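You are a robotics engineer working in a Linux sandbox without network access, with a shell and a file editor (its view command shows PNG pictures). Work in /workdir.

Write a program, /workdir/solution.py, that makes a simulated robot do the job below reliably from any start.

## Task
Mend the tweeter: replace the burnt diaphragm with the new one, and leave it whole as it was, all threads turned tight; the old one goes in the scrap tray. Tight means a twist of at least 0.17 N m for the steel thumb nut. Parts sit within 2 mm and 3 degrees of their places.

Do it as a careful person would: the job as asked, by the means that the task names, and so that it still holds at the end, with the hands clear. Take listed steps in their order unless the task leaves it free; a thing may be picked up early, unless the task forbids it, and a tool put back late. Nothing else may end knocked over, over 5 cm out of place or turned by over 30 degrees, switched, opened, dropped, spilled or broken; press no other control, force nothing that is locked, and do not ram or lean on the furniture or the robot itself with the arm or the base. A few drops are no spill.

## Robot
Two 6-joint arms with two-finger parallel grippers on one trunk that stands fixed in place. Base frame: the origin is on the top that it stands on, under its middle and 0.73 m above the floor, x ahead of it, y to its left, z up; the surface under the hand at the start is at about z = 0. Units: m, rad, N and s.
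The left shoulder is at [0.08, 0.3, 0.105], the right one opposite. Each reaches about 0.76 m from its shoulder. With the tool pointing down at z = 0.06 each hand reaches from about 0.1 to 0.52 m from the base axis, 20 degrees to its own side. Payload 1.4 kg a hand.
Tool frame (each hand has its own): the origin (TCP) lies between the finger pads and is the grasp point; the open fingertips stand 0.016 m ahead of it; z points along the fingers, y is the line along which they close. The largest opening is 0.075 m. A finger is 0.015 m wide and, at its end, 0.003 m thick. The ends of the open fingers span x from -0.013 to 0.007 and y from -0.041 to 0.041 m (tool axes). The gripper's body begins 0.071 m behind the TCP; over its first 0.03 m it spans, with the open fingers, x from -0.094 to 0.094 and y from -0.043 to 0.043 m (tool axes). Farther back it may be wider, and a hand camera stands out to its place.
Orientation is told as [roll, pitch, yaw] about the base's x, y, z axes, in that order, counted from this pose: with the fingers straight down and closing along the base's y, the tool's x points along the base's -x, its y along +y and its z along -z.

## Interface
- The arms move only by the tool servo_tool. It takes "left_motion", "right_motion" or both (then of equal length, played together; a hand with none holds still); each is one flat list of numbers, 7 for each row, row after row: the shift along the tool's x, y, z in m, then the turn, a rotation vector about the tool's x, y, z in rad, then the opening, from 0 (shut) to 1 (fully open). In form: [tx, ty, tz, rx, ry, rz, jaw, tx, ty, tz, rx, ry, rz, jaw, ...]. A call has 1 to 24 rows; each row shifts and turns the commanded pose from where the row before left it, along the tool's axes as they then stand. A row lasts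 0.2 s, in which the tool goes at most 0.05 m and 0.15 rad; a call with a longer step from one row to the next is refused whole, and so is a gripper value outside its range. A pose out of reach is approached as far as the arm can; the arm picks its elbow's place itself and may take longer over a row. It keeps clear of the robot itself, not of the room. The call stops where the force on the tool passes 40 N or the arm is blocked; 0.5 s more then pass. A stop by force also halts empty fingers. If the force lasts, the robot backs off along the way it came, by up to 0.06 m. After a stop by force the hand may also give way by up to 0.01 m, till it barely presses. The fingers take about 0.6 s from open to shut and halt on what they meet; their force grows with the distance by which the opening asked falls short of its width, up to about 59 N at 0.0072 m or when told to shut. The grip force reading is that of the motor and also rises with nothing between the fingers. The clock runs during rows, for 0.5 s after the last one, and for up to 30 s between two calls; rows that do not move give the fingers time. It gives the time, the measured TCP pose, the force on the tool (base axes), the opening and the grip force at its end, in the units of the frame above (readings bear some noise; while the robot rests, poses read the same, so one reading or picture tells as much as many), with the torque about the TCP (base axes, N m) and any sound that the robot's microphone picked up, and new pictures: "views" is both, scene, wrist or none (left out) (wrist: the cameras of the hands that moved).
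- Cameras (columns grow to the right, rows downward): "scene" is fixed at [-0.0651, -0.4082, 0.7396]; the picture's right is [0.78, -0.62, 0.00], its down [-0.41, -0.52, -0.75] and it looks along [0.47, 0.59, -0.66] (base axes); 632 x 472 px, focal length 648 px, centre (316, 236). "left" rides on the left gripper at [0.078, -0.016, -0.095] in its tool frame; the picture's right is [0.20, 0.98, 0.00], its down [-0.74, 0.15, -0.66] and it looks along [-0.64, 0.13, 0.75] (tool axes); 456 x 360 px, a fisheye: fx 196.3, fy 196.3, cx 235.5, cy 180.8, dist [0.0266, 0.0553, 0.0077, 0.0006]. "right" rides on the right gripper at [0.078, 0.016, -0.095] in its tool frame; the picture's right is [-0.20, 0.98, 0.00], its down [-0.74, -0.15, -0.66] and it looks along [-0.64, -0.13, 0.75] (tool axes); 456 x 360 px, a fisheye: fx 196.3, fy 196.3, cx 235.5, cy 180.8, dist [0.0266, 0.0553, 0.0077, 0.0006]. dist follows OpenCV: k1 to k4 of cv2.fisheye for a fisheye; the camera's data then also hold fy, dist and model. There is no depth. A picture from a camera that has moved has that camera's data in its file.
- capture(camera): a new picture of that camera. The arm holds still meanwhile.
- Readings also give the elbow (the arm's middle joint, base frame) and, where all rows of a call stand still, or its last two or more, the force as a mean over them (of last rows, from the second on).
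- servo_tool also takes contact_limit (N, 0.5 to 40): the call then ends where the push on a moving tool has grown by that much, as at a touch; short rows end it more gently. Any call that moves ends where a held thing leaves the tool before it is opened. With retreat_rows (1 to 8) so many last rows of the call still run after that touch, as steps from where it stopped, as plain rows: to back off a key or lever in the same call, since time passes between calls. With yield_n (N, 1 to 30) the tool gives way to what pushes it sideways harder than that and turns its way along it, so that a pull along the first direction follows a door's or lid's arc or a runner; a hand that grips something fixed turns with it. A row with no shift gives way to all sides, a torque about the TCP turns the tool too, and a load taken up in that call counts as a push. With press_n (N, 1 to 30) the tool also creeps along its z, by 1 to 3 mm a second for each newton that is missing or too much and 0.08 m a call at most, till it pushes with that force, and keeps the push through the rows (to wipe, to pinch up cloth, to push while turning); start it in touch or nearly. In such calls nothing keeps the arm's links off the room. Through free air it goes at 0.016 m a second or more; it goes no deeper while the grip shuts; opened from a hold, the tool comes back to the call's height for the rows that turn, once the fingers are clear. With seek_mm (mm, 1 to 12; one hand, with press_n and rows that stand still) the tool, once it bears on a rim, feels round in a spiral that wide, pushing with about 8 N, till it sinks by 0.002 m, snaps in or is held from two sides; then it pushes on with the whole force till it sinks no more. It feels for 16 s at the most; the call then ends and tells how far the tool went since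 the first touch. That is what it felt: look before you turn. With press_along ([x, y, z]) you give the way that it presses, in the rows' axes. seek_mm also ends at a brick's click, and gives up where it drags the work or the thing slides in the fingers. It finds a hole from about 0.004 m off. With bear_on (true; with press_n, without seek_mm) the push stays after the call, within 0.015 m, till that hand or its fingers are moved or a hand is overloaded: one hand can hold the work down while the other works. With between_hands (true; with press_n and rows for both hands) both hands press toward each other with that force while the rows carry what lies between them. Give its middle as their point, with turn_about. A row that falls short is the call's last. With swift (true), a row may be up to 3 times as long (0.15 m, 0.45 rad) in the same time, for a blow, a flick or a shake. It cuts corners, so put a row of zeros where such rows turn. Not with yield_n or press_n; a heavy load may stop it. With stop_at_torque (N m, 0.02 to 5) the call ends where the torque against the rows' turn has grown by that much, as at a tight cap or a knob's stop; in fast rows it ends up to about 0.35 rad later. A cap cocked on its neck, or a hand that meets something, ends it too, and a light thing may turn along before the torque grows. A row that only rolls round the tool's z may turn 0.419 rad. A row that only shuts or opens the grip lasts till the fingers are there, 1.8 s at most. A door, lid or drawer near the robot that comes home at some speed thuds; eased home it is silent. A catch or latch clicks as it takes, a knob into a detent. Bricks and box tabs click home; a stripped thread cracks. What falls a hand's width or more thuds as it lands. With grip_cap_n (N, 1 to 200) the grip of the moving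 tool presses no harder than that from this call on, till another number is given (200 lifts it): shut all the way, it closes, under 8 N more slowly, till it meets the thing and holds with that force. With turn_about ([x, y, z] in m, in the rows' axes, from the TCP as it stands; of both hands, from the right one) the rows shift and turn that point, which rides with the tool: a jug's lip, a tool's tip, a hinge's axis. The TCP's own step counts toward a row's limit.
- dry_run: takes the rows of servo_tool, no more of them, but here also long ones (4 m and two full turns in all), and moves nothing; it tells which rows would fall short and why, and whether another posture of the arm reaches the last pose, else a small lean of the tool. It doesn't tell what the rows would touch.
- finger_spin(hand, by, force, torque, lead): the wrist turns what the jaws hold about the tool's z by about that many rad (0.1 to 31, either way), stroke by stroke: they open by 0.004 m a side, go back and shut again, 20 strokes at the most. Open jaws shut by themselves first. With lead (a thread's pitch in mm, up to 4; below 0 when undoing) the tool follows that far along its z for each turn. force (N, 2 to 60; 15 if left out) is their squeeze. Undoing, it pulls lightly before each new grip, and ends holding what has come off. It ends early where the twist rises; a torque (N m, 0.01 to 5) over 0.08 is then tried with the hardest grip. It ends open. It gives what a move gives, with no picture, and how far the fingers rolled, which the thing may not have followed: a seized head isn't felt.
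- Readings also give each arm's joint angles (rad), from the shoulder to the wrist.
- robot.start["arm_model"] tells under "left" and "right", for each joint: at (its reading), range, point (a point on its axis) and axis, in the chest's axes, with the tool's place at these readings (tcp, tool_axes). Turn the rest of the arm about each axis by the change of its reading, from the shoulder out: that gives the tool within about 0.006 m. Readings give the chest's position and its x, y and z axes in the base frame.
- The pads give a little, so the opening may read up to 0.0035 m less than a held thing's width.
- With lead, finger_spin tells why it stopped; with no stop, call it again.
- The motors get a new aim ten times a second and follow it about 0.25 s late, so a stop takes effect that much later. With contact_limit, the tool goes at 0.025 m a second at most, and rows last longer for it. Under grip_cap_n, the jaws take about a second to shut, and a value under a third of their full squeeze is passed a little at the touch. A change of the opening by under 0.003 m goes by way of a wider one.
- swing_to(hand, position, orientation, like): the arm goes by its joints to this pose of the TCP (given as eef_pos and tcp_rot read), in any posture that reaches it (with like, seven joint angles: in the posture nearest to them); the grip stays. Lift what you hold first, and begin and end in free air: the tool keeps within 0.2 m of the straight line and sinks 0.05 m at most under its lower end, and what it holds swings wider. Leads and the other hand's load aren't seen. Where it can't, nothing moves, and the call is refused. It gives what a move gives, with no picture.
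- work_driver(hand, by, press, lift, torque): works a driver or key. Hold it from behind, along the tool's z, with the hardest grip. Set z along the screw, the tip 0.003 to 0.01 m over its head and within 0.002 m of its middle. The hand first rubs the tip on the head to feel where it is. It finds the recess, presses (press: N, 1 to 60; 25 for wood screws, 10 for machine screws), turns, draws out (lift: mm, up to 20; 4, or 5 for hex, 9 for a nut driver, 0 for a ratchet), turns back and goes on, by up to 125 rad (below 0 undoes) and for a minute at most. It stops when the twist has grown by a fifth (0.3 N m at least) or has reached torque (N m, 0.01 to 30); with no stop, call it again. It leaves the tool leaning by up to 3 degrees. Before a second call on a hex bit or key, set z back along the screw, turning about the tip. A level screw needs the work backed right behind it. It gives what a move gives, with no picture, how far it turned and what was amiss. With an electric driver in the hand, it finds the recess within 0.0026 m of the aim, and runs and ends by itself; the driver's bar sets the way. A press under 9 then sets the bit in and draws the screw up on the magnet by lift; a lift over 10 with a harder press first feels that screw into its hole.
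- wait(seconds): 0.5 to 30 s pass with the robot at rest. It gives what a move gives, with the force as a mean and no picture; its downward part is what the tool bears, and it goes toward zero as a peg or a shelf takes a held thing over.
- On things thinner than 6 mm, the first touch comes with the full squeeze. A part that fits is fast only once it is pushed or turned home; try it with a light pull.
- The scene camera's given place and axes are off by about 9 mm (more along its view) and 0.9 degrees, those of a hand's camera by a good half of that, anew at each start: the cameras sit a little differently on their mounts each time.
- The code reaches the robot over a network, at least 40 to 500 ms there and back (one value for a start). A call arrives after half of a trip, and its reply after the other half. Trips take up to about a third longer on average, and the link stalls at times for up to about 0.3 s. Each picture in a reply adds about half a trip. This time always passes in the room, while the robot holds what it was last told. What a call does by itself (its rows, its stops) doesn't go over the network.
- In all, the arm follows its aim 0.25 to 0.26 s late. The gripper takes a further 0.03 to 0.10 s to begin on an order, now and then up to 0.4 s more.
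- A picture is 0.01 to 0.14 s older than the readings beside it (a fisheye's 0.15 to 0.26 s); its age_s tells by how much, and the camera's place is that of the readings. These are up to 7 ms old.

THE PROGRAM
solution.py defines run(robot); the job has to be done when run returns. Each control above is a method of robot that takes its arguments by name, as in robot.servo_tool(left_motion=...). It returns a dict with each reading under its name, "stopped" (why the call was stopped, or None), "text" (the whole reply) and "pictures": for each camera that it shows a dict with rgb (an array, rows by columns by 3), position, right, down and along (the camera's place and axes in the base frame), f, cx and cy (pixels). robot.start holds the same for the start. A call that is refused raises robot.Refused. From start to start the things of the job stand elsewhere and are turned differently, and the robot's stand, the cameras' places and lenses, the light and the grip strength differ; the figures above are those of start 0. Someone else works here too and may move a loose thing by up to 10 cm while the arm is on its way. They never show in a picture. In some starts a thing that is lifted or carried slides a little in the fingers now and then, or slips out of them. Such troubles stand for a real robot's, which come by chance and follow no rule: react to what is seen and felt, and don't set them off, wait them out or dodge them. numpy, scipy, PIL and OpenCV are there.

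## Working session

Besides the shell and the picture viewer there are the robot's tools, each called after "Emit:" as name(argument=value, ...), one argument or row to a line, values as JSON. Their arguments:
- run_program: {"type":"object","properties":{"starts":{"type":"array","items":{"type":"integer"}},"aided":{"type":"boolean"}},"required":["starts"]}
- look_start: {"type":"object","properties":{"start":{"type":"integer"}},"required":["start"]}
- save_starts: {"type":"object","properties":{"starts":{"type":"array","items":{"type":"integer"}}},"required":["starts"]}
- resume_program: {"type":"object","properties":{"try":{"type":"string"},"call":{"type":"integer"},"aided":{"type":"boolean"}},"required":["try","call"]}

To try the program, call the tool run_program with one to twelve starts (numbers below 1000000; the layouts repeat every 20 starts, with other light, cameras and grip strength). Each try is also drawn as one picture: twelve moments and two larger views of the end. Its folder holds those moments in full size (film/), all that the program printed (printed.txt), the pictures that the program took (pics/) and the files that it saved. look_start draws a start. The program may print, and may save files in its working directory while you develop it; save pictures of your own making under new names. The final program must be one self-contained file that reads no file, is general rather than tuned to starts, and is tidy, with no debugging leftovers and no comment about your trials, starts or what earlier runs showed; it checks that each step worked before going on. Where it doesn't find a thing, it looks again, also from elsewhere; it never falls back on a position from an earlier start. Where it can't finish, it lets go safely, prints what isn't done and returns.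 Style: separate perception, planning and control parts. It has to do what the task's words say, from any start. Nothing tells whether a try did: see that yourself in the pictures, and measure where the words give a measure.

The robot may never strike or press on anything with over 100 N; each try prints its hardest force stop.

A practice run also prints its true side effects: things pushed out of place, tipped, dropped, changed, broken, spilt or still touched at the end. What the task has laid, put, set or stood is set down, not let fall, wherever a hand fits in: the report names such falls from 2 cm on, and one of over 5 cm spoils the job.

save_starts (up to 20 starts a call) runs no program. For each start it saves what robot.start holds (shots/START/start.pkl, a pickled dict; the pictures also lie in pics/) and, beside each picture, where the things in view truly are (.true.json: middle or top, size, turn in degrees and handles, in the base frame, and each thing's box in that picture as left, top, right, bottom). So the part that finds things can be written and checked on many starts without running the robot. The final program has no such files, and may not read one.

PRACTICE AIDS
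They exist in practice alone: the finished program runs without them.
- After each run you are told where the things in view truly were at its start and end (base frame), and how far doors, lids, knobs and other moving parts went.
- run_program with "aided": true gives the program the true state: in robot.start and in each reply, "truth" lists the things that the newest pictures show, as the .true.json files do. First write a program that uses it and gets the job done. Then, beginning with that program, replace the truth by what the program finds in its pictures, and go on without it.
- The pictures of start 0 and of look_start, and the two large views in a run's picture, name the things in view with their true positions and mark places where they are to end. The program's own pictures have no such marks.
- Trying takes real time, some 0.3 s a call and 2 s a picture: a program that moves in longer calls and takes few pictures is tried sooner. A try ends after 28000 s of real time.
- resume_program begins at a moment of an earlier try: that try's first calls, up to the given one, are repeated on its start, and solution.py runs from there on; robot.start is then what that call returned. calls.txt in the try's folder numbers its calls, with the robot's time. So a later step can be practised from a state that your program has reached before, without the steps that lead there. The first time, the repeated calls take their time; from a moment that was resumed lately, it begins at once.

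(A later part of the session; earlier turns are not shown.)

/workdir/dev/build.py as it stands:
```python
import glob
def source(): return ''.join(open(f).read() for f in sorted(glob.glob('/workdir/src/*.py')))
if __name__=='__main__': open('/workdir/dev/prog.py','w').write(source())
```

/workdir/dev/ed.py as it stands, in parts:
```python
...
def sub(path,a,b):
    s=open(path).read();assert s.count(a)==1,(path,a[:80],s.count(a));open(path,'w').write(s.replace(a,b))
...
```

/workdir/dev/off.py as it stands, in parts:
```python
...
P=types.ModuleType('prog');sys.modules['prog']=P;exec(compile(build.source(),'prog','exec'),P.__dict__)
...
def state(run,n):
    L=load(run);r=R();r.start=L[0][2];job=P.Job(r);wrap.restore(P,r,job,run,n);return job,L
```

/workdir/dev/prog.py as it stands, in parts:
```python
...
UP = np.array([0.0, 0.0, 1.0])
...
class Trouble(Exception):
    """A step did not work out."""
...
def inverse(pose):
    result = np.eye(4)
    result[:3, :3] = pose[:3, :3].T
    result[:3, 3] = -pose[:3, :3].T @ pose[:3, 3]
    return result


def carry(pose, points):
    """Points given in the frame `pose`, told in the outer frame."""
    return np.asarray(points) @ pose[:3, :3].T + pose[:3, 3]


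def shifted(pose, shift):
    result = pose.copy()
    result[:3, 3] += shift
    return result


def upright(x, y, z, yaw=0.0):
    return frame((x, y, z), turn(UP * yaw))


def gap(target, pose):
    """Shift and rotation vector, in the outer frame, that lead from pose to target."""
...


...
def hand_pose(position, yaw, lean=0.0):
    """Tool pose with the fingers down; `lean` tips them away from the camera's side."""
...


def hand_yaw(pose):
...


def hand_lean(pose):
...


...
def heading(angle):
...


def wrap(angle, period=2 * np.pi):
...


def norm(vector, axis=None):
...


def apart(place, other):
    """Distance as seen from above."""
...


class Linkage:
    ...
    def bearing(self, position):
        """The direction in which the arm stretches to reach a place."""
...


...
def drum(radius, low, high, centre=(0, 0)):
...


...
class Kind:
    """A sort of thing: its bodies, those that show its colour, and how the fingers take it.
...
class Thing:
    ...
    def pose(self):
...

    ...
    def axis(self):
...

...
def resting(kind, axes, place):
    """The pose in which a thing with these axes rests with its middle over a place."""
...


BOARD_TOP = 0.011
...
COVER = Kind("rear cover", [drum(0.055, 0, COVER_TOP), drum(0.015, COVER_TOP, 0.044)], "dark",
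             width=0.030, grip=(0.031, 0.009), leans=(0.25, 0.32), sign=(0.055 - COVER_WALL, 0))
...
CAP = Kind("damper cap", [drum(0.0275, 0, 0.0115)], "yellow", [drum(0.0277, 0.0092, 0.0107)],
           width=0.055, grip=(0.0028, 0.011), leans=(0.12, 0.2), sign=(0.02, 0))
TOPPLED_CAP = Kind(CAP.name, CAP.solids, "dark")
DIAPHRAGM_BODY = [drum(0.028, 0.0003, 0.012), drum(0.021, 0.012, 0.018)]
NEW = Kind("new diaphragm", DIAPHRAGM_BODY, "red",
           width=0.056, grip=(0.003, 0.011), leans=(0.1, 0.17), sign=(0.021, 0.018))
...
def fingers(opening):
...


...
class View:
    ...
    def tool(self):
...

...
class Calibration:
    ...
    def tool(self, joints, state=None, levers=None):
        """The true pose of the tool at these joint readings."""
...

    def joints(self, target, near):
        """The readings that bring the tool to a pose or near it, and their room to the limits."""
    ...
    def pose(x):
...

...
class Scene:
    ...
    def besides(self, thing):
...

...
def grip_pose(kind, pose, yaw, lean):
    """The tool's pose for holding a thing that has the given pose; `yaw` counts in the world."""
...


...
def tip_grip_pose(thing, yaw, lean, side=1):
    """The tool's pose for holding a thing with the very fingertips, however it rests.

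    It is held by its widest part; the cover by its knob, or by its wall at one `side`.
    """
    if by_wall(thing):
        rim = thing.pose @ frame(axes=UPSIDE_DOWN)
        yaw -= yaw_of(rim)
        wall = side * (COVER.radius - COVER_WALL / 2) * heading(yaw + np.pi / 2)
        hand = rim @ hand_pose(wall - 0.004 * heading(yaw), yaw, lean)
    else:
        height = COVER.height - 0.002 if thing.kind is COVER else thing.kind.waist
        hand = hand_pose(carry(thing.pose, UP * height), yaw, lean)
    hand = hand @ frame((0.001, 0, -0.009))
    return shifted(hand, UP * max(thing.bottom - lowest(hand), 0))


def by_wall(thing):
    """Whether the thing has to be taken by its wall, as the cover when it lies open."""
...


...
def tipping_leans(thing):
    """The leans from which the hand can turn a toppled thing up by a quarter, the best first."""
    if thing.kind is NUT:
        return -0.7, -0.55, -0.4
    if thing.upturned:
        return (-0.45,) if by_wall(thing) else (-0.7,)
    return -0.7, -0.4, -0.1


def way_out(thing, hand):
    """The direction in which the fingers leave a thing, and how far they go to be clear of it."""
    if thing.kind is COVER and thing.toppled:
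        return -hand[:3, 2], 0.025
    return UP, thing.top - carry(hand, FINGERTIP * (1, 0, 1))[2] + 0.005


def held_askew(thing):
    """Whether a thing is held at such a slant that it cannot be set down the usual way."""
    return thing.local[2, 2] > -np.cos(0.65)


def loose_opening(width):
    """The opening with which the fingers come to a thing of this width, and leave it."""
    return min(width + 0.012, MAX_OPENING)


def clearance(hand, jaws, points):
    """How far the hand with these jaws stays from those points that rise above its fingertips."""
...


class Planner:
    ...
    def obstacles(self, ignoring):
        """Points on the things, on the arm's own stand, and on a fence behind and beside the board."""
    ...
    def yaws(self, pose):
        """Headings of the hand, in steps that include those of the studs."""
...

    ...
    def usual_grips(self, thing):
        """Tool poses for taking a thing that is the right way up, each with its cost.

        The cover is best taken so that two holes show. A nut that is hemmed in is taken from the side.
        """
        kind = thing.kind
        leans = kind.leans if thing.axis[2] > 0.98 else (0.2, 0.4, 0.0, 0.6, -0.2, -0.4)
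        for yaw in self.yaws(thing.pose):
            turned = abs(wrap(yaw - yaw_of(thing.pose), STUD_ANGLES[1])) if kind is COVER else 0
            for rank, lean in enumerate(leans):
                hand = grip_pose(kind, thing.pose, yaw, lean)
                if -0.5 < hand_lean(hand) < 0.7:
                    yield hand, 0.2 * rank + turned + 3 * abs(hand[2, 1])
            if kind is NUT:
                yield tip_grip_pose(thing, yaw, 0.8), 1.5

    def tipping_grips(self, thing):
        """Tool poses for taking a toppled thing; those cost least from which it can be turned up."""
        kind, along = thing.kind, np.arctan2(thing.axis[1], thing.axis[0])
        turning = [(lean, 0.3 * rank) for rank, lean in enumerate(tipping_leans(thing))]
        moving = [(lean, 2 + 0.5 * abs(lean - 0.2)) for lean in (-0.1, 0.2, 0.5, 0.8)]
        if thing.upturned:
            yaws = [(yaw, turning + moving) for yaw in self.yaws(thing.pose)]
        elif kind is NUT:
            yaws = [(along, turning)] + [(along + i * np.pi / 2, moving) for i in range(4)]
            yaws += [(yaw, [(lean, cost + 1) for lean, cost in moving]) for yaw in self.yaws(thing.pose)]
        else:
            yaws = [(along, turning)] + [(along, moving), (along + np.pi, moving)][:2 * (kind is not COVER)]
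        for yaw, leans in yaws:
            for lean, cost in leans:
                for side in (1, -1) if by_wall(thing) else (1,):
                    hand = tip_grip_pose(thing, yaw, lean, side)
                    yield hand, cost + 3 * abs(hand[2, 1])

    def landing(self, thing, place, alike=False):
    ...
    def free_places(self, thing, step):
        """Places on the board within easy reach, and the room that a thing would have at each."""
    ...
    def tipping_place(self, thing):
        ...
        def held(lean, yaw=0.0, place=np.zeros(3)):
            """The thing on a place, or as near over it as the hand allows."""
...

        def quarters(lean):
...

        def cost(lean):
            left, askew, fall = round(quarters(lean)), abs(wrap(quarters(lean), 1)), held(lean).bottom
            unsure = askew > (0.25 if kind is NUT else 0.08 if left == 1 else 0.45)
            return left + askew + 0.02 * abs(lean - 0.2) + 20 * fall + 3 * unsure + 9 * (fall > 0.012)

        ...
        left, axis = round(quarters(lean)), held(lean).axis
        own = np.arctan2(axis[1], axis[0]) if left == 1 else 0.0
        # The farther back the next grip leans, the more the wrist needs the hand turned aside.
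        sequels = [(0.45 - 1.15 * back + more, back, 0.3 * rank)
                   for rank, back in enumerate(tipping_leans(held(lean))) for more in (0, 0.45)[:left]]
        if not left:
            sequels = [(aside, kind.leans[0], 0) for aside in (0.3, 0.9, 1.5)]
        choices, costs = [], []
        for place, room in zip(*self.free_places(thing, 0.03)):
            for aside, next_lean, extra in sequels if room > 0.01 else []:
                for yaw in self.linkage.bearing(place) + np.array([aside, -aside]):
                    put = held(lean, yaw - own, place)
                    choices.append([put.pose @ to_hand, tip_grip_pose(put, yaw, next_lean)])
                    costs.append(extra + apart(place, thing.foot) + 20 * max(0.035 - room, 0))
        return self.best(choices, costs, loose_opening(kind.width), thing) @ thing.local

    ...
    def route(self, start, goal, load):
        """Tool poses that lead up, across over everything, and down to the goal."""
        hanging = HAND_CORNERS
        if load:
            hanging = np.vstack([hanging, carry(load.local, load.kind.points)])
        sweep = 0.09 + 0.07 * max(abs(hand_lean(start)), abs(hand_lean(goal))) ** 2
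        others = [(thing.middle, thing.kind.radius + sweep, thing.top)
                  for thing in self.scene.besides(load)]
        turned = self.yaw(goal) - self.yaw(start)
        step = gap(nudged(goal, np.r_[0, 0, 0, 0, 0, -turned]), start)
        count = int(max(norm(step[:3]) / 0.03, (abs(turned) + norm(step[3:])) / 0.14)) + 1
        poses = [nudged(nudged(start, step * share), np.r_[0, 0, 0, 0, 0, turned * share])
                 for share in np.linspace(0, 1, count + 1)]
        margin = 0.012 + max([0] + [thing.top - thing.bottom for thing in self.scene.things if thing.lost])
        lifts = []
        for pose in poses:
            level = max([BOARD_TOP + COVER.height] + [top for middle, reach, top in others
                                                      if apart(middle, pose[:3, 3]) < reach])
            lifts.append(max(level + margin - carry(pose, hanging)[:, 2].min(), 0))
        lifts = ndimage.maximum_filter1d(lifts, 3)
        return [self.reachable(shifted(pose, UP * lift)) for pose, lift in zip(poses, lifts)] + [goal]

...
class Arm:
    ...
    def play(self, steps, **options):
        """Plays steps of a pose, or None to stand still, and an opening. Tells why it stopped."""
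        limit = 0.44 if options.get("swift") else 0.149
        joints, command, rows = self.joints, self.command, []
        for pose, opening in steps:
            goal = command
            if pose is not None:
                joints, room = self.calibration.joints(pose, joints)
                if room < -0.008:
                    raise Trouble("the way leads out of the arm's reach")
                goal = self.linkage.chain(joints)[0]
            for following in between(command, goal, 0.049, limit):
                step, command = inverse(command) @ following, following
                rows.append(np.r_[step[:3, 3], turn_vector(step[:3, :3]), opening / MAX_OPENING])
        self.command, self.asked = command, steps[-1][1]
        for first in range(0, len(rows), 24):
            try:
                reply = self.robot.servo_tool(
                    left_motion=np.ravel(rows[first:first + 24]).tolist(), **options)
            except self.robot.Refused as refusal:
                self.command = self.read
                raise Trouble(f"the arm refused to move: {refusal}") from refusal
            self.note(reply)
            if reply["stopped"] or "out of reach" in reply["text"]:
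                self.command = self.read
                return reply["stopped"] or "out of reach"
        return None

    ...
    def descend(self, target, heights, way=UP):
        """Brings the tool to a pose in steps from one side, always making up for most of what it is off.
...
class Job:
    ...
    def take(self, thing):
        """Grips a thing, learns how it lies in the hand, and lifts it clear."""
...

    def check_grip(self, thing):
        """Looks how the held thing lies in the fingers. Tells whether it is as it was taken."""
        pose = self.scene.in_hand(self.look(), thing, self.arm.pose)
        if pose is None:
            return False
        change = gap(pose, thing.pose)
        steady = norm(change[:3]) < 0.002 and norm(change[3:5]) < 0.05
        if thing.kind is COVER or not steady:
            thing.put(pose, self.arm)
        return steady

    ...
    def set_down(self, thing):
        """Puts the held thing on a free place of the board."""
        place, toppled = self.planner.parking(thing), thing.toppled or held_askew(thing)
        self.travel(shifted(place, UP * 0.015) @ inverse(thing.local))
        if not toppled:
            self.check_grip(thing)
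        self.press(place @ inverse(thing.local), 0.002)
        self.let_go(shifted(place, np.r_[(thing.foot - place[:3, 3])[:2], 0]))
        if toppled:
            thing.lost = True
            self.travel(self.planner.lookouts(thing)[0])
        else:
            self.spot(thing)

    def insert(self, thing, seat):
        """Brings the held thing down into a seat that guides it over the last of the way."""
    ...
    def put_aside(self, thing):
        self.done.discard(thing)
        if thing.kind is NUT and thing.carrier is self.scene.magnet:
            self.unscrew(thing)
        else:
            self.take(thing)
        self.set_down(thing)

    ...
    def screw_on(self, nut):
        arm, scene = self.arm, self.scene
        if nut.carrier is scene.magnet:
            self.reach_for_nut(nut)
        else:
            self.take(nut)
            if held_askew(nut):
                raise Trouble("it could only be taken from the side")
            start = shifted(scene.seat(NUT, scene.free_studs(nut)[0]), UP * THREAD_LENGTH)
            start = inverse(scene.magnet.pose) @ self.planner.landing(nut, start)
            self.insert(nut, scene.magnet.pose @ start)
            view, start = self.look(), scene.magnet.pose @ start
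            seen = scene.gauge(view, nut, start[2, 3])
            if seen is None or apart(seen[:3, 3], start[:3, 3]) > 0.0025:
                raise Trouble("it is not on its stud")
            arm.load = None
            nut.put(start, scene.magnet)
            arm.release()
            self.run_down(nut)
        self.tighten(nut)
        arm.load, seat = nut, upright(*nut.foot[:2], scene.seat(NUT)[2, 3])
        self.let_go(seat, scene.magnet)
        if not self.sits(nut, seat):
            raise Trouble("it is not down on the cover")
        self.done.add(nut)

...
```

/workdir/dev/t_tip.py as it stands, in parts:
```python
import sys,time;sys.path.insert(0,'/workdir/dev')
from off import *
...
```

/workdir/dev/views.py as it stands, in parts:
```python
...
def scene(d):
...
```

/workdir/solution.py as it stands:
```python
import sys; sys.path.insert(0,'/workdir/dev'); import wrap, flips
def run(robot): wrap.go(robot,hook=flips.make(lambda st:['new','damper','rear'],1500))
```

```bash
cd /workdir && mkdir -p bak/src_0900 && cp src/*.py bak/src_0900/ && cat dev/ed.py && cat > /tmp/e1.py <<'EOF'
import sys; sys.path.insert(0,'/workdir/dev')
from ed import *
sub(B,'TOPPLED_CAP = Kind(CAP.name, CAP.solids, "dark")','TOPPLED_CAP = Kind(CAP.name, [drum(0.0282, 0, 0.0115)], "dark")')
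sub(E,'''                joints, room = self.calibration.joints(pose, joints)
                if room < -0.008:
''','''                joints = self.calibration.joints(pose, joints)[0]
                if norm(gap(pose, self.calibration.tool(joints))[:3]) > 0.008:
''')
sub(D,'''        others = [(thing.middle, thing.kind.radius + sweep, thing.top)
                  for thing in self.scene.besides(load)]
''','''        # What is lost may lie where it was left, or on top of anything else.
        unseen = max([0] + [thing.kind.height for thing in self.scene.things if thing.lost])
        others = [(thing.middle, thing.kind.radius + sweep, thing.top + unseen * (not thing.lost))
                  for thing in [self.scene.magnet] + self.scene.things if thing is not load]
''')
sub(D,'''        margin = 0.012 + max([0] + [thing.top - thing.bottom for thing in self.scene.things if thing.lost])
''','')
sub(D,'''            level = max([BOARD_TOP + COVER.height] + [top for middle, reach, top in others
                                                      if apart(middle, pose[:3, 3]) < reach])
            lifts.append(max(level + margin - carry(pose, hanging)[:, 2].min(), 0))
''','''            tops = [top for middle, reach, top in others if apart(middle, pose[:3, 3]) < reach]
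            level = max([BOARD_TOP + COVER.height + unseen] + tops) + 0.012
            lifts.append(max(level - carry(pose, hanging)[:, 2].min(), 0))
''')
sub(D,'''        leans = kind.leans if thing.axis[2] > 0.98 else (0.2, 0.4, 0.0, 0.6, -0.2, -0.4)
''','''        leans = [(lean, 0.2 * rank) for rank, lean in enumerate((0.2, 0.4, 0.0, 0.6, -0.2, -0.4))]
        if thing.axis[2] > 0.98:
            leans = ([(lean, 0.2 * rank) for rank, lean in enumerate(kind.leans)]
                     + [(lean, cost + 1.5) for lean, cost in leans[1:5]])
''')
sub(D,'''            for rank, lean in enumerate(leans):
                hand = grip_pose(kind, thing.pose, yaw, lean)
                if -0.5 < hand_lean(hand) < 0.7:
                    yield hand, 0.2 * rank + turned + 3 * abs(hand[2, 1])
''','''            for lean, cost in leans:
                hand = grip_pose(kind, thing.pose, yaw, lean)
                if -0.5 < hand_lean(hand) < 0.7:
                    yield hand, cost + turned + 3 * abs(hand[2, 1])
''')
sub(D,'''def held_askew(thing):
    """Whether a thing is held at such a slant that it cannot be set down the usual way."""
    return thing.local[2, 2] > -np.cos(0.65)
''','''def held_askew(thing):
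    """Whether a thing is held at such a slant that it cannot be set down the usual way."""
    return thing.local[2, 2] > -np.cos(0.7)


def held_well(thing):
    """Whether a part is held so that it can be put into the tweeter."""
    lean = hand_lean(inverse(thing.local))
    return min(thing.kind.leans) - 0.08 < lean < max(thing.kind.leans) + 0.08
''')
sub(F,'''            self.take(thing)
            seat = self.planner.landing''','''            self.take_well(thing)
            seat = self.planner.landing''')
sub(F,'''            self.take(nut)
            if held_askew(nut):
                raise Trouble("it could only be taken from the side")
''','''            self.take_well(nut)
''')
sub(F,'''    def check_grip(self, thing):
''','''    def take_well(self, thing):
        self.take(thing)
        if not held_well(thing):
            raise Trouble("it could only be taken at a slant")

    def check_grip(self, thing):
''')
EOF
python3 /tmp/e1.py && python3 dev/build.py && cat dev/flips.py && cat dev/t_tip.py && cat dev/off.py && cat dev/brief.sh
```

```text
A,B,C,D,E,F=['/workdir/src/'+n for n in ('a_geometry.py','b_things.py','c_perception.py','d_planning.py','e_control.py','f_job.py')]
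def sub(path,a,b):
    s=open(path).read();assert s.count(a)==1,(path,a[:80],s.count(a));open(path,'w').write(s.replace(a,b))
def func(path,name,new,indent=''):
    """replaces the def/class of that name (up to the next blank line followed by same-or-less indent)"""
    import re
    s=open(path).read();m=list(re.finditer(r'^'+indent+r'(def|class) '+name+r'\b',s,re.M));assert len(m)==1,(name,len(m));i=m[0].start()
    e=re.search(r'\n\n+(?= {0,%d}\S)'%len(indent),s[i:]);j=i+e.start() if e else len(s.rstrip('\n'))
    open(path,'w').write(s[:i]+new.strip('\n')+s[j:])
def meth(path,name,new): func(path,name,new,'    ')
"""Development only: turns parts over before they are put in, to try the recovery."""
import os,numpy as np,wrap
from wrap import f
def make(plan,limit=2200,stop='screw_on'):
  def hook(P,r,say,err):
    st=int(os.getcwd().split('start')[-1]);left=list(plan(st));on_=P.Job.next_step;on=P.Arm.note
    def tilt(t):
        r.capture(camera='scene');return r.truth[wrap.NAMES.get(t.kind.name,t.kind.name)][0]['tilt']
    def twin(t):
        m=P.frame(P.UP*t.kind.height/2);return t.pose@m@P.frame(axes=P.UPSIDE_DOWN)@P.inverse(m)
    def flip(s,t):
        a,pl=s.arm,s.planner
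        if t.kind is P.COVER:
            H=[P.tip_grip_pose(t,y,l) for l in (-0.7,-0.55) for y in pl.yaws(t.pose)];h=pl.best(H,np.repeat((0,0.3),len(H)//2),0.042,t)
            s.reach_for(t,h);a.squeeze(0.007);t.put(t.pose,a);a.load=t;a.approach(P.shifted(a.pose,P.UP*0.03))
            lean=P.hand_lean(h)+1.95;C=[];places,room=pl.free_places(t,0.03)
            for p in places[room>min(0.03,room.max()-0.01)]:
                for d in (-0.8,0.8):
                    q=P.resting(t.kind,(P.hand_pose(p,pl.linkage.bearing(p)+d,lean)@t.local)[:3,:3],p)@P.inverse(t.local);C.append(P.shifted(q,P.UP*max(0.014-P.lowest(q),0)))
            h=pl.best(C,np.zeros(len(C)),0.075,t);s.travel(P.shifted(h,P.UP*0.02));s.press(h,0.0);a.load=None;t.put(t.pose);a.set_fingers(0.075)
            a.approach(P.shifted(a.pose,-0.06*a.pose[:3,2]+P.UP*0.02),pace=0.03);t.lost=True;s.travel(pl.overviews()[0])
        else:
            for i in range(4):
                t.put(twin(t));s.put_aside(t)
                if tilt(t)>150: break
                s.seek(t)
            t.put(P.upright(*t.middle[:2],0.011));t.lost=True
        say(f'@{r.n} FLIPPED',t.kind.name,tilt(t))
    def next_step(s):
        due=on_(s)
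        if due and due[0].__name__==stop: say('ENOUGH');raise SystemExit
        if due and due[0].__name__=='put_in' and due[1].carrier is None and due[1].kind.name.split()[0] in left:
            left.remove(due[1].kind.name.split()[0]);say(f'@{r.n} flipping',due[1].kind.name)
            return (lambda t: flip(s,t)),due[1]
        return due
    P.Job.next_step=next_step
    def note(s,rep):
        on(s,rep)
        if rep.get('clock',0)>limit: say('TIME UP');raise SystemExit
    P.Arm.note=note
    run=P.run
    def guarded(robot):
        try: run(robot)
        except SystemExit: pass
    P.run=guarded
  return hook
import sys,time;sys.path.insert(0,'/workdir/dev')
from off import *
def show(pl,h,t,op):
    return '(%3.0f,%3.0f) y%5.2f l%5.2f c%3.0f r%2.0f'%(*(h[:2,3]*1000),P.hand_yaw(h),P.hand_lean(h),1000*P.clearance(h,P.fingers(op),pl.obstacles(t)),100*pl.room(h))
def chain(job,t):
    pl=job.planner;a=job.arm
    for i in range(4):
        t0=time.time();h=pl.grip(t);o=show(pl,h,t,P.loose_opening(P.grip_width(t)));a.pose=h;t.put(t.pose,a)
        p=pl.parking(t);h2=p@P.inverse(t.local);R=pl.route(P.shifted(h,P.UP*0.014),P.shifted(h2,P.UP*0.015),t);t.put(p)
        print('    ',o,'->',show(pl,h2,t,P.loose_opening(t.kind.width)),'az%5.2f fall%2.0f'%(t.axis[2],1000*t.bottom-11),'route r%2.0f n%d'%(100*min(pl.room(x) for x in R),len(R)),'%.1fs'%(time.time()-t0))
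        if t.axis[2]>0.9: break
        ax=t.axis;t.put(P.resting(t.kind,P.UPSIDE_DOWN if t.upturned else P.turn(P.UP*np.arctan2(ax[1],ax[0]))@P.turn((0,np.pi/2,0)),np.r_[t.middle[:2],0.011]))
for k,i,tilt in ((P.COVER,0,0),(P.COVER,0,0.3),(P.CAP,1,0),(P.NUT,3,0)):
  for place in ((0.3,0.2),(0.27,-0.04),(0.45,0.22)):
    job,L=state('017_start93',166);t=job.scene.things[i];assert t.kind is k
    for o in job.scene.things:
        if o is not t and o.carrier is None and P.apart(o.foot,place)<o.kind.radius+k.radius: o.put(P.upright(0.5,-0.25,0.011))
    t.put(P.resting(k,P.turn((tilt,0,0))@P.UPSIDE_DOWN,np.r_[place,0.011]));t.lost=False;print(k.name,tilt,place);
    try: chain(job,t)
    except P.Trouble as e: print('   TROUBLE',e)
"""offline access to a saved state: P,job=state('012_start10',199)"""
import sys,types,pickle;sys.path.insert(0,'/workdir/dev')
import numpy as np,build,wrap
from rec import load
np.set_printoptions(precision=3,suppress=True,linewidth=170)
P=types.ModuleType('prog');sys.modules['prog']=P;exec(compile(build.source(),'prog','exec'),P.__dict__)
class Null:
    def write(s,*a): pass
class R:
    f=Null()
    def note(s,r): pass
def state(run,n):
    L=load(run);r=R();r.start=L[0][2];job=P.Job(r);wrap.restore(P,r,job,run,n);return job,L
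#!/bin/bash
# brief.sh RUN FROM : the main lines of a run's summary from a pattern on
sed -n "/${2:-flipping}/,\$p" /workdir/runs/$1/sum.txt | grep -v "WEAK\| loc \| held \| descend\|stroke\|gauge\|sits True\|wiggle\|inserted" | sed 's/ diaphragm//;s/damper //;s/rear //;s/thumb //' | cut -c1-${3:-115}
```

```bash
cd /workdir && ls runs/019_start82 && cat runs/019_start82/sum.txt | cut -c1-170 | tail -60
```

```text
beliefs.pkl
calls.pkl
calls.txt
film
film.png
log.txt
pics
printed.txt
prog_used.py
solution.py
state115.pkl
state135.pkl
state153.pkl
state17.pkl
state172.pkl
state22.pkl
state236.pkl
state241.pkl
state25.pkl
state260.pkl
state265.pkl
state286.pkl
state291.pkl
state307.pkl
state312.pkl
state337.pkl
state383.pkl
state388.pkl
state406.pkl
state411.pkl
state430.pkl
state435.pkl
state454.pkl
state459.pkl
state480.pkl
state485.pkl
state504.pkl
state509.pkl
state528.pkl
state53.pkl
state533.pkl
state551.pkl
state556.pkl
state576.pkl
state581.pkl
state600.pkl
state605.pkl
state623.pkl
state628.pkl
state646.pkl
state651.pkl
state670.pkl
state675.pkl
state691.pkl
state696.pkl
state721.pkl
state739.pkl
state744.pkl
state763.pkl
state768.pkl
state80.pkl
sum.txt
#628 ident damper cap guess 291 225 39 0.85 axis 0.09 -0.01 -1.00 e[-1.7 0.0 1.7] z11 TILT180
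== #628 t1226 put_aside damper cap at 328 247 24
#630 WEAK b69/71 t47/81
#630 loc cap 0.82 d[-0.6 0.9] e[-2.3 0.9 1.6] z11 TILT180 axis 0.09 -0.01 -1.00
#632 loc cap 0.72 d[-0.1 -0.4] e[-2.5 0.6 1.6] z11 TILT180 axis 0.09 -0.01 -1.00
#636 WEAK b33/38 t18/41
#636 loc cap 0.45 NONE e[-2.5 0.7 1.6] z11 TILT180
#640 WEAK b32/39 t27/57
#640 loc cap 0.59 d[1.0 -0.2] e[-0.5 1.7 1.6] z11 TILT180 axis 0.08 0.02 -1.00
#641 taken o0.0556 g31.4 yaw-0.24 lean0.19 e[-0.3 1.2 1.2] z22 TILT179
#643 press 0.7 3.0 1.7 e[1.0 0.3 1.7] z10 TILT175
#651 ident damper cap guess 383 322 25 0.92 axis 0.03 -0.04 -1.00 e[-0.6 1.3 2.8] z11 TILT180
== #651 t1266 put_aside damper cap at 382 324 26
#653 loc cap 1.00 d[0.5 -0.8] e[-0.1 0.5 3.0] z11 TILT180 axis 0.03 -0.03 -1.00
#655 loc cap 0.95 d[0.3 -0.4] e[0.2 0.1 3.2] z11 TILT180 axis 0.04 -0.03 -1.00
#659 loc cap 0.90 d[0.0 0.4] e[0.2 0.5 3.3] z11 TILT180 axis 0.04 -0.03 -1.00
#663 loc cap 0.86 d[0.6 0.3] e[-0.2 -0.2 3.3] z11 TILT180 axis 0.04 -0.03 -1.00
#664 taken o0.0546 g26.2 yaw-1.32 lean-0.71 e[-0.1 0.2 3.4] z21 TILT180
#667 press 0.3 0.6 -0.1 e[-4.7 -2.1 -0.5] z10 TILT91
#675 ident damper cap guess 291 224 38 0.93 axis 0.83 0.56 0.00 e[-0.3 0.5 -0.6] z10 TILT90
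== #675 t1316 put_aside damper cap at 293 228 39
#677 loc cap 0.96 d[-0.1 0.2] e[-0.3 0.6 -0.5] z10 TILT90 axis 0.83 0.56 0.00
#679 loc cap 0.96 d[0.0 -0.2] e[-0.3 0.5 -0.4] z10 TILT90 axis 0.83 0.56 -0.00
#683 loc cap 0.98 d[-0.2 -0.4] e[-0.5 0.1 -0.3] z10 TILT90 axis 0.83 0.56 -0.00
#685 loc cap 1.00 d[-0.2 0.1] e[-0.7 0.2 0.7] z9 TILT90 axis 0.83 0.56 -0.00
#686 taken o0.0552 g30.7 yaw0.59 lean-0.41 e[-0.8 -0.8 0.5] z19 TILT90
#688 press 0.4 -0.2 -1.1 e[-2.4 -0.2 -0.8] z10 TILT20
#696 ident damper cap guess 357 226 11 1.00 axis -0.00 0.00 1.00 e[-0.4 0.1 -0.0] z11
== #696 t1356 put_in damper cap at 354 227 11
#698 loc cap 1.00 d[0.4 0.2] e[-0.0 0.2 0.1] z11
#700 loc cap 1.00 d[-0.3 -0.1] e[-0.4 0.3 0.1] z11
#704 WEAK b45/56 t19/39
#704 loc cap 0.98 d[-0.1 0.2] e[-0.5 0.5 0.2] z11
#706 loc cap 1.00 d[-0.2 -0.4] e[-0.7 0.2 0.2] z11
#707 taken o0.0558 g31.1 yaw-0.23 lean0.11 e[-0.5 0.6 0.1] z20
#709 held 1.00 d[-0.5 0.1 0.0|-0.3 0.3 0.0] e[-1.5 -0.4 -0.0] z108
#711 descend -0.1 1.8 24.0 e[-1.0 -0.2 -0.3] z83
#713 held 1.00 d[-0.0 0.2 -0.1|-0.3 -0.1 -0.0] e[-0.7 -0.6 -0.4] z77
#717 descend 0.5 -0.9 3.2 e[-0.6 -1.0 -0.0] z62
#718 inserted e[-0.3 -0.7 -0.1] z59
#721 loc cap 1.00 d[0.6 -0.4] e[-0.4 -0.4 -0.3] z59
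#721 sits True e[-1.0 -0.0 -0.3] z59
@721 flipping rear cover
#723 loc cover 1.11 d[0.2 0.4] e[-0.6 0.3 0.1] z11 dy0.2
#725 loc cover 1.11 d[-0.0 -0.1] e[-0.6 0.1 0.1] z11 dy0.2
#729 loc cover 1.00 d[0.1 -0.1] e[-0.6 0.1 0.2] z11 dy0.4
#735 press 0.8 -0.8 -8.5 e[-1.5 -0.2 0.3] z19 TILT111 dy59.2
@738 FLIPPED rear cover 180
#744 ident rear cover guess 431 238 87 0.99 axis -0.00 -0.00 -1.00 e[-0.6 0.2 -0.4] z11 TILT180 dy-45.1
== #744 t1434 put_aside rear cover at 374 203 55
#746 loc cover 1.00 d[-0.4 -0.1] e[-1.0 0.1 -0.5] z11 TILT180 dy-44.9 axis -0.00 0.00 -1.00
#748 loc cover 1.00 d[0.3 -0.2] e[-0.7 -0.1 -0.5] z11 TILT180 dy-45.0 axis -0.00 0.00 -1.00
#752 loc cover 1.00 d[0.1 -0.2] e[-0.7 -0.2 -0.6] z11 TILT180 dy-45.5 axis -0.00 0.00 -1.00
#756 loc cover 1.00 d[-0.4 -1.3] e[-0.2 -0.4 -0.3] z10 TILT179 dy-46.3 axis 0.00 0.00 -1.00
#757 taken o0.0056 g52.8 yaw1.34 lean-0.45 e[0.5 0.8 1.0] z15 TILT178 dy-46.2
#760 press 10.2 0.8 -1.6 e[1.6 1.4 1.2] z-10 TILT89 dy-31.5
#768 ident rear cover guess 344 220 66 0.81 axis -0.00 -0.00 -1.00 e[-0.3 -0.2 -0.2] z11 TILT180 dy-18.3
== #768 t1488 put_aside rear cover at 431 243 55
TIME UP
END #769 t1501 cpu276
```

```bash
cd /workdir && cat > /tmp/e2.py <<'EOF'
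import sys; sys.path.insert(0,'/workdir/dev')
from ed import *
sub(D,'''        hand = rim @ hand_pose(wall - 0.004 * heading(yaw), yaw, lean)
''','''        hand = rim @ hand_pose(wall - 0.002 * heading(yaw) - 0.005 * UP, yaw, lean)
''')
sub(D,'return (-0.45,) if by_wall(thing) else (-0.7,)','return (-0.45,) if by_wall(thing) else (-0.78, -0.7)')
sub(D,'''            left, askew, fall = round(quarters(lean)), abs(wrap(quarters(lean), 1)), held(lean).bottom
''','''            left, fall = round(quarters(lean)), held(lean).bottom
            # A disc on its edge had better lean to the side to which it may fall.
            askew = abs(quarters(lean) - left + (0.05 if left == 1 and kind in (CAP, NEW) else 0))
''')
sub(F,'''        if not toppled:
            self.check_grip(thing)
        self.press''','''        if toppled:
            self.arm.descend(place @ inverse(thing.local), (0.01, 0.005))
        else:
            self.check_grip(thing)
        self.press''')
sub(D,'''        return -hand[:3, 2], 0.025
''','''        return -hand[:3, 2], 0.03
''')
EOF
python3 /tmp/e2.py && python3 dev/build.py && timeout 500 python3 dev/t_tip.py; cat dev/res.sh; cat dev/stub.py
```

```text
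rear cover 0 (0.3, 0.2)
     (248,212) y-1.82 l-0.45 c 51 r30 -> (272,176) y 0.28 l 1.10 c 27 r41 az-0.02 fall 0 route r 1 n29 1.8s
     (301,239) y 0.28 l-0.10 c 68 r29 -> (280,232) y 0.61 l 1.15 c 32 r35 az 0.95 fall 0 route r 2 n14 0.7s
rear cover 0 (0.27, -0.04)
     (233, -2) y 0.80 l-0.45 c 14 r49 -> (349,353) y 0.64 l 1.10 c  8 r21 az-0.02 fall-0 route r 3 n15 2.9s
     (417,337) y 0.64 l-0.10 c-30 r17 -> (280,262) y 0.74 l 1.15 c 27 r35 az 0.95 fall-0 route r 5 n12 0.6s
rear cover 0 (0.45, 0.22)
     (398,232) y-1.82 l-0.45 c 21 r41 -> (341,206) y 0.44 l 1.10 c 48 r41 az-0.02 fall 0 route r 1 n30 1.9s
     (360,273) y 0.44 l-0.10 c 32 r26 -> (310,263) y 0.76 l 1.15 c 49 r36 az 0.95 fall 0 route r 2 n14 0.8s
rear cover 0.3 (0.3, 0.2)
     (352,181) y 1.33 l-0.16 c 61 r37 -> (272,176) y 0.28 l 1.10 c 27 r41 az-0.02 fall 0 route r 2 n19 1.3s
     (301,239) y 0.28 l-0.10 c 68 r29 -> (280,232) y 0.61 l 1.15 c 32 r35 az 0.95 fall 0 route r 2 n14 0.8s
rear cover 0.3 (0.27, -0.04)
     (233,-11) y 0.82 l-0.24 c  9 r21 -> (349,353) y 0.64 l 1.10 c  8 r21 az-0.02 fall 0 route r 2 n15 3.6s
     (417,337) y 0.64 l-0.10 c-30 r17 -> (280,262) y 0.74 l 1.15 c 27 r35 az 0.95 fall 0 route r 5 n12 0.6s
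rear cover 0.3 (0.45, 0.22)
     (503,214) y 1.58 l-0.15 c 36 r29 -> (341,206) y 0.44 l 1.10 c 48 r41 az-0.02 fall-0 route r 4 n20 1.6s
     (360,273) y 0.44 l-0.10 c 32 r26 -> (310,263) y 0.76 l 1.15 c 49 r36 az 0.95 fall-0 route r 2 n14 0.8s
damper cap 0 (0.3, 0.2)
     (298,201) y-0.51 l 0.20 c 12 r71 -> (257,208) y-2.25 l 0.20 c 24 r24 az-1.00 fall 1 route r19 n15 2.2s
     (251,202) y-2.34 l-0.78 c 16 r51 -> (242,200) y 0.46 l 0.85 c 21 r44 az 0.06 fall 0 route r11 n34 2.1s
     (257,207) y 0.46 l-0.40 c 14 r26 -> (249,203) y 0.45 l 0.80 c 20 r40 az 0.93 fall-0 route r 3 n11 1.5s
damper cap 0 (0.27, -0.04)
     (269,-37) y-1.30 l 0.20 c 17 r64 -> (403,300) y-1.26 l 0.20 c -6 r55 az-1.00 fall 1 route r28 n15 3.1s
     (401,298) y 0.01 l 0.20 c 27 r71 -> (403,300) y-1.26 l 0.20 c -6 r55 az-1.00 fall 1 route r34 n12 2.2s
     (401,298) y 0.01 l 0.20 c 27 r71 -> (403,300) y-1.26 l 0.20 c -6 r55 az-1.00 fall 1 route r34 n12 2.2s
     (401,298) y 0.01 l 0.20 c 27 r71 -> (403,300) y-1.26 l 0.20 c -6 r55 az-1.00 fall 1 route r34 n12 2.3s
damper cap 0 (0.45, 0.22)
     (447,221) y-0.25 l 0.20 c 41 r65 -> (465,271) y-1.78 l 0.20 c 21 r30 az-1.00 fall 1 route r18 n13 2.0s
     (463,264) y-1.82 l-0.70 c 13 r52 -> (392,204) y 0.30 l 0.90 c  4 r50 az 0.03 fall 0 route r 1 n29 1.8s
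     (405,208) y 0.30 l-0.10 c 45 r29 -> (398,178) y-0.04 l 0.85 c 13 r48 az 0.81 fall-0 route r 4 n12 1.4s
     (405,178) y-0.04 l-0.10 c 32 r26 -> (398,178) y-0.04 l 0.85 c 13 r48 az 0.81 fall-0 route r 3 n9 1.3s
thumb nut 0 (0.3, 0.2)
     (303,203) y 0.80 l-0.55 c 10 r29 -> (235,158) y 0.42 l 0.80 c 21 r40 az-0.22 fall 0 route r 1 n15 1.8s
     (251,165) y 0.42 l-0.70 c 12 r19 -> (233,159) y 0.24 l 0.85 c 21 r43 az 1.00 fall 0 route r 2 n15 1.8s
thumb nut 0 (0.27, -0.04)
     (269,-37) y-1.30 l 0.20 c 16 r64 -> (242,162) y-2.36 l 0.20 c 19 r37 az-1.00 fall 1 route r16 n10 3.7s
     (238,156) y-2.08 l-0.70 c 12 r33 -> (325,159) y 0.44 l 0.80 c 17 r58 az-0.07 fall-0 route r 1 n31 2.2s
     (339,166) y 0.44 l-0.40 c 14 r23 -> (325,159) y 0.43 l 0.85 c 18 r57 az 0.95 fall 0 route r 3 n12 1.6s
thumb nut 0 (0.45, 0.22)
     (449,217) y-1.82 l-0.40 c 11 r45 -> (325,158) y 0.61 l 0.85 c 16 r62 az-0.32 fall 2 route r 1 n29 1.9s
     (339,168) y 0.61 l-0.55 c 17 r18 -> (325,159) y 0.43 l 0.85 c 18 r57 az 0.99 fall-0 route r 2 n14 1.6s
#!/bin/bash
# res.sh RUN N [stop step] : writes a stub that goes on from a saved state
cat > /workdir/solution.py <<F
import sys; sys.path.insert(0,'/workdir/dev'); import wrap
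def run(robot):
    def hook(P,r,say,err):
        P.Job.survey=lambda job: wrap.restore(P,r,job,'$1',$2)
        nxt=P.Job.next_step;n=[0]
        def next_step(s):
            due=nxt(s);n[0]+=1
            if due and (n[0]>${4:-14} or due[0].__name__=='${3:-none}' and n[0]>2): say('ENOUGH',due[0].__name__,due[1].kind.name);return None
            return due
        P.Job.next_step=next_step
    wrap.go(robot,resume=('$1',0),hook=hook)
F
import sys; sys.path.insert(0,'/workdir/dev'); import wrap
def run(robot): wrap.go(robot)
```

```bash
cd /workdir && cat > /tmp/t1.py <<'EOF'
import sys,time;sys.path.insert(0,'/workdir/dev')
from off import *
job,L=state('017_start93',166);t=job.scene.things[1];pl=job.planner
for o in [job.scene.magnet]+job.scene.things: print(o.kind.name,o.foot,o.lost,o.carrier is not None)
t.put(P.resting(P.CAP,P.UPSIDE_DOWN,np.r_[0.27,-0.04,0.011]));t.lost=False
pts=pl.obstacles(t);jaws=P.fingers(0.067)
places,room=pl.free_places(t,0.03)
for p,r in zip(places,room):
    if r<0.01: continue
    t.put(P.resting(P.CAP,P.UPSIDE_DOWN,p));b=pl.linkage.bearing(p);out=[]
    for a in (-1.8,-1.55,-1.3,1.3,1.55,1.8):
        h=P.tip_grip_pose(t,b+a,-0.72);out.append('%4.0f/%3.0f'%(1000*P.clearance(h,jaws,pts),100*pl.room(h)))
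    if max(int(o[:4]) for o in out)>0: print((p[:2]*1000).round(),'%3.0f'%(r*1000),' '.join(out))
EOF
python3 /tmp/t1.py
```

```text
magnet [0.382 0.049 0.011] False False
rear cover [0.281 0.254 0.011] False False
damper cap [ 0.259 -0.065  0.011] False False
burnt diaphragm [ 0.406 -0.163  0.015] False True
thumb nut [0.33  0.162 0.011] False False
thumb nut [0.273 0.001 0.011] False False
thumb nut [0.281 0.113 0.011] False False
new diaphragm [0.419 0.201 0.011] False False
scrap tray [ 0.405 -0.161  0.011] False False
[258. -64.]  27   12/ -5   19/ -6   27/ -6  -24/ -0  -48/ 27  -49/ 57
[373. 357.]  56  -19/ 64   -6/ 42    1/ 22  -16/ 12  -19/ 29  -24/ 50
[463. 359.]  93    1/ 60   -7/ 30   -6/  3  -17/ -0  -17/ 17  -22/ 46
```

```bash
cd /workdir && cat > /tmp/e3.py <<'EOF'
import sys; sys.path.insert(0,'/workdir/dev')
from ed import *
sub(D,'self.free_places(thing, 0.03)','self.free_places(thing, 0.02)')
EOF
python3 /tmp/e3.py && python3 dev/build.py && sed -i 's/for k,i,tilt in .*/for k,i,tilt in ((P.CAP,1,0),):/' dev/t_tip.py && timeout 500 python3 dev/t_tip.py
```

```text
damper cap 0 (0.3, 0.2)
     (298,201) y-0.51 l 0.20 c 12 r71 -> (257,208) y-2.25 l 0.20 c 24 r24 az-1.00 fall 1 route r19 n15 3.0s
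     (251,202) y-2.34 l-0.78 c 16 r51 -> (242,200) y 0.46 l 0.85 c 21 r44 az 0.06 fall-0 route r11 n34 2.4s
     (257,207) y 0.46 l-0.40 c 14 r26 -> (249,203) y 0.45 l 0.80 c 20 r40 az 0.93 fall 0 route r 3 n11 2.0s
damper cap 0 (0.27, -0.04)
     (269,-37) y-1.30 l 0.20 c 17 r64 -> (434,291) y-1.74 l 0.20 c  1 r29 az-1.00 fall 1 route r19 n15 3.6s
     (431,288) y 0.01 l 0.20 c 16 r68 -> (434,291) y-1.74 l 0.20 c  1 r29 az-1.00 fall 1 route r22 n15 2.8s
     (431,288) y 0.01 l 0.20 c 16 r68 -> (434,291) y-1.74 l 0.20 c  1 r29 az-1.00 fall 1 route r22 n15 2.7s
     (431,288) y 0.01 l 0.20 c 16 r68 -> (434,291) y-1.74 l 0.20 c  1 r29 az-1.00 fall 1 route r22 n15 2.6s
damper cap 0 (0.45, 0.22)
     (447,221) y-0.25 l 0.20 c 41 r65 -> (475,271) y-1.78 l 0.20 c 20 r30 az-1.00 fall 1 route r16 n13 4.1s
     (473,264) y-1.82 l-0.70 c 15 r51 -> (382,204) y 0.30 l 0.90 c  8 r47 az 0.03 fall-0 route r 1 n29 3.1s
     (395,208) y 0.30 l-0.10 c 36 r31 -> (453,175) y-1.22 l 0.85 c 15 r74 az 0.81 fall 0 route r 2 n20 3.3s
     (455,169) y-1.22 l-0.10 c 12 r21 -> (453,175) y-1.22 l 0.85 c 15 r74 az 0.81 fall 0 route r 5 n9 2.7s
```

```bash
cd /workdir && cat > /tmp/e4.py <<'EOF'
import sys; sys.path.insert(0,'/workdir/dev')
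from ed import *
sub(D,'''            for aside, next_lean, extra in sequels if room > 0.01 else []:
                for yaw in self.linkage.bearing(place) + np.array([aside, -aside]):
''','''            yaws = self.yaws(upright(*place))
            swings = yaws - self.linkage.bearing(place)
            for aside, next_lean, extra in sequels if room > 0.01 else []:
                for yaw in yaws[[np.abs(swings - aside).argmin(), np.abs(swings + aside).argmin()]]:
''')
EOF
python3 /tmp/e4.py && python3 dev/build.py && timeout 500 python3 dev/t_tip.py; dev/res.sh 019_start82 744 screw_on 8
```

```text
damper cap 0 (0.3, 0.2)
     (298,201) y-0.51 l 0.20 c 12 r71 -> (257,208) y-2.34 l 0.20 c 25 r14 az-1.00 fall 1 route r14 n16 4.1s
     (251,202) y-2.34 l-0.78 c 16 r51 -> (243,199) y 0.53 l 0.85 c 31 r40 az 0.06 fall 0 route r11 n35 3.4s
     (259,208) y 0.53 l-0.70 c 15 r12 -> (248,184) y 0.27 l 0.80 c 14 r36 az 1.00 fall 5 route r 3 n15 3.5s
damper cap 0 (0.27, -0.04)
     (269,-37) y-1.30 l 0.20 c 17 r64 -> (435,291) y-1.82 l 0.20 c  2 r20 az-1.00 fall 1 route r17 n15 4.8s
     (431,288) y 0.01 l 0.20 c 16 r68 -> (435,291) y-1.82 l 0.20 c  2 r20 az-1.00 fall 1 route r20 n16 4.0s
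     (431,288) y 0.01 l 0.20 c 16 r68 -> (435,291) y-1.82 l 0.20 c  2 r20 az-1.00 fall 1 route r20 n16 3.9s
     (431,288) y 0.01 l 0.20 c 16 r68 -> (435,291) y-1.82 l 0.20 c  2 r20 az-1.00 fall 1 route r20 n16 3.5s
damper cap 0 (0.45, 0.22)
     (447,221) y-0.25 l 0.20 c 41 r65 -> (475,271) y-1.82 l 0.20 c 18 r26 az-1.00 fall 1 route r15 n14 4.2s
     (473,264) y-1.82 l-0.70 c 15 r51 -> (382,204) y 0.27 l 0.90 c 12 r46 az 0.03 fall-0 route r 2 n29 2.5s
     (395,208) y 0.27 l-0.10 c 37 r31 -> (453,176) y-1.30 l 0.85 c 13 r71 az 0.81 fall 0 route r 2 n21 2.3s
     (455,169) y-1.30 l-0.10 c 14 r23 -> (453,176) y-1.30 l 0.85 c 13 r71 az 0.81 fall 0 route r 1 n9 2.3s
```

```bash
cd /workdir && cat > /tmp/t1.py <<'EOF'
import sys,time;sys.path.insert(0,'/workdir/dev')
from off import *
job,L=state('017_start93',166);t=job.scene.things[1];pl=job.planner
t.put(P.resting(P.CAP,P.UPSIDE_DOWN,np.r_[0.4335,0.289,0.011]));t.lost=False
pts=pl.obstacles(t);jaws=P.fingers(0.067)
for h,c in pl.tipping_grips(t):
    if c<1 and pl.room(h)>0: print('%5.2f %5.2f c%4.0f r%3.0f %3.0f'%(P.hand_yaw(h),P.hand_lean(h),1000*P.clearance(h,jaws,pts),100*pl.room(h),100*pl.room(P.shifted(h,P.UP*0.03))),c)
EOF
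python3 /tmp/t1.py
```

```text
-1.82 -0.78 c  -9 r 59  49 3.6692845045844317e-16
-1.82 -0.70 c  -3 r 61  50 0.30000000000000054
-1.56 -0.78 c  -9 r 30  20 4.695661469136933e-16
-1.56 -0.70 c  -4 r 34  24 0.3000000000000004
-1.30 -0.78 c  -9 r  4  -0 2.562385179648824e-16
-1.30 -0.70 c  -9 r 10   1 0.3000000000000004
 1.32 -0.78 c -40 r  2  -0 1.7526903872222104e-16
 1.32 -0.70 c -49 r  8  -0 0.3000000000000001
 1.58 -0.78 c -41 r 27  18 2.3719960810623464e-16
 1.58 -0.70 c -48 r 32  22 0.3000000000000005
 1.84 -0.78 c -44 r 57  46 6.759195706064381e-16
 1.84 -0.70 c -50 r 58  47 0.3000000000000004
```

Emit:
resume_program(
  try="019_start82",
  call=744,
  aided=true,
)

```text
start 82: the program ran to its end; ended at 1653 s after 101 calls; force stops 0; side effects: none; picture: runs/020_start82/film.png
truly, at the start (base frame, m): new diaphragm middle [0.379, 0.266, 0.02], turned -56.0 degrees; rear cover middle [0.367, 0.065, 0.069], turned -90.0 degrees; steel thumb nut middle [0.41, 0.065, 0.089], turned -90.0 degrees; steel thumb nut middle [0.346, 0.102, 0.089], turned -90.0 degrees; steel thumb nut middle [0.346, 0.028, 0.089], turned -90.0 degrees; scrap tray top [0.387, -0.145, 0.015], turned -90.0 degrees; scrap tray middle [0.387, -0.145, 0.023], turned -90.0 degrees; horn tweeter magnet middle [0.367, 0.065, 0.049], turned -90.0 degrees; repair board middle [0.357, 0.065, 0.006], turned -90.0 degrees; tweeter leaflet middle [0.636, 0.164, 0.133], turned -91.0 degrees; flight case left latch middle [0.488, -0.617, -0.015], turned to 0.0 degrees (shut 0.0, open 70.0); cable reeler crank middle [0.306, 0.68, 0.312], turned to 0.0 degrees (shut 0.0, open 360.0)
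truly, at the end (base frame, m): new diaphragm middle [0.367, 0.064, 0.056], turned -47.0 degrees; yellow damper cap middle [0.328, 0.223, 0.017], turned 4.0 degrees; rear cover middle [0.351, 0.322, 0.033], turned -56.0 degrees; steel thumb nut middle [0.258, 0.02, 0.024], turned 173.0 degrees; steel thumb nut middle [0.298, -0.03, 0.024], turned -150.0 degrees; steel thumb nut middle [0.266, 0.13, 0.024], turned -123.0 degrees; burnt diaphragm middle [0.383, -0.144, 0.024], turned -105.0 degrees; scrap tray top [0.387, -0.145, 0.015], turned -90.0 degrees; horn tweeter magnet middle [0.367, 0.065, 0.049], turned -90.0 degrees; repair board middle [0.357, 0.065, 0.006], turned -90.0 degrees; scrap tray middle [0.387, -0.145, 0.023], turned -90.0 degrees; flight case left latch middle [0.488, -0.617, -0.015], turned to 0.0 degrees (shut 0.0, open 70.0); tweeter leaflet middle [0.636, 0.164, 0.133], turned -91.0 degrees
truly, parts that move: flight case left latch turns from 0 (shut) to 70 (open) degrees: 0 at the start, 0 to 0 on the way, 0 at the end; cable reeler crank turns from 0 (shut) to 360 (open) degrees: 0 at the start, 0 to 0 on the way, 0 at the end
rear cover: the fingers did not meet it
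The tweeter is mended.
```

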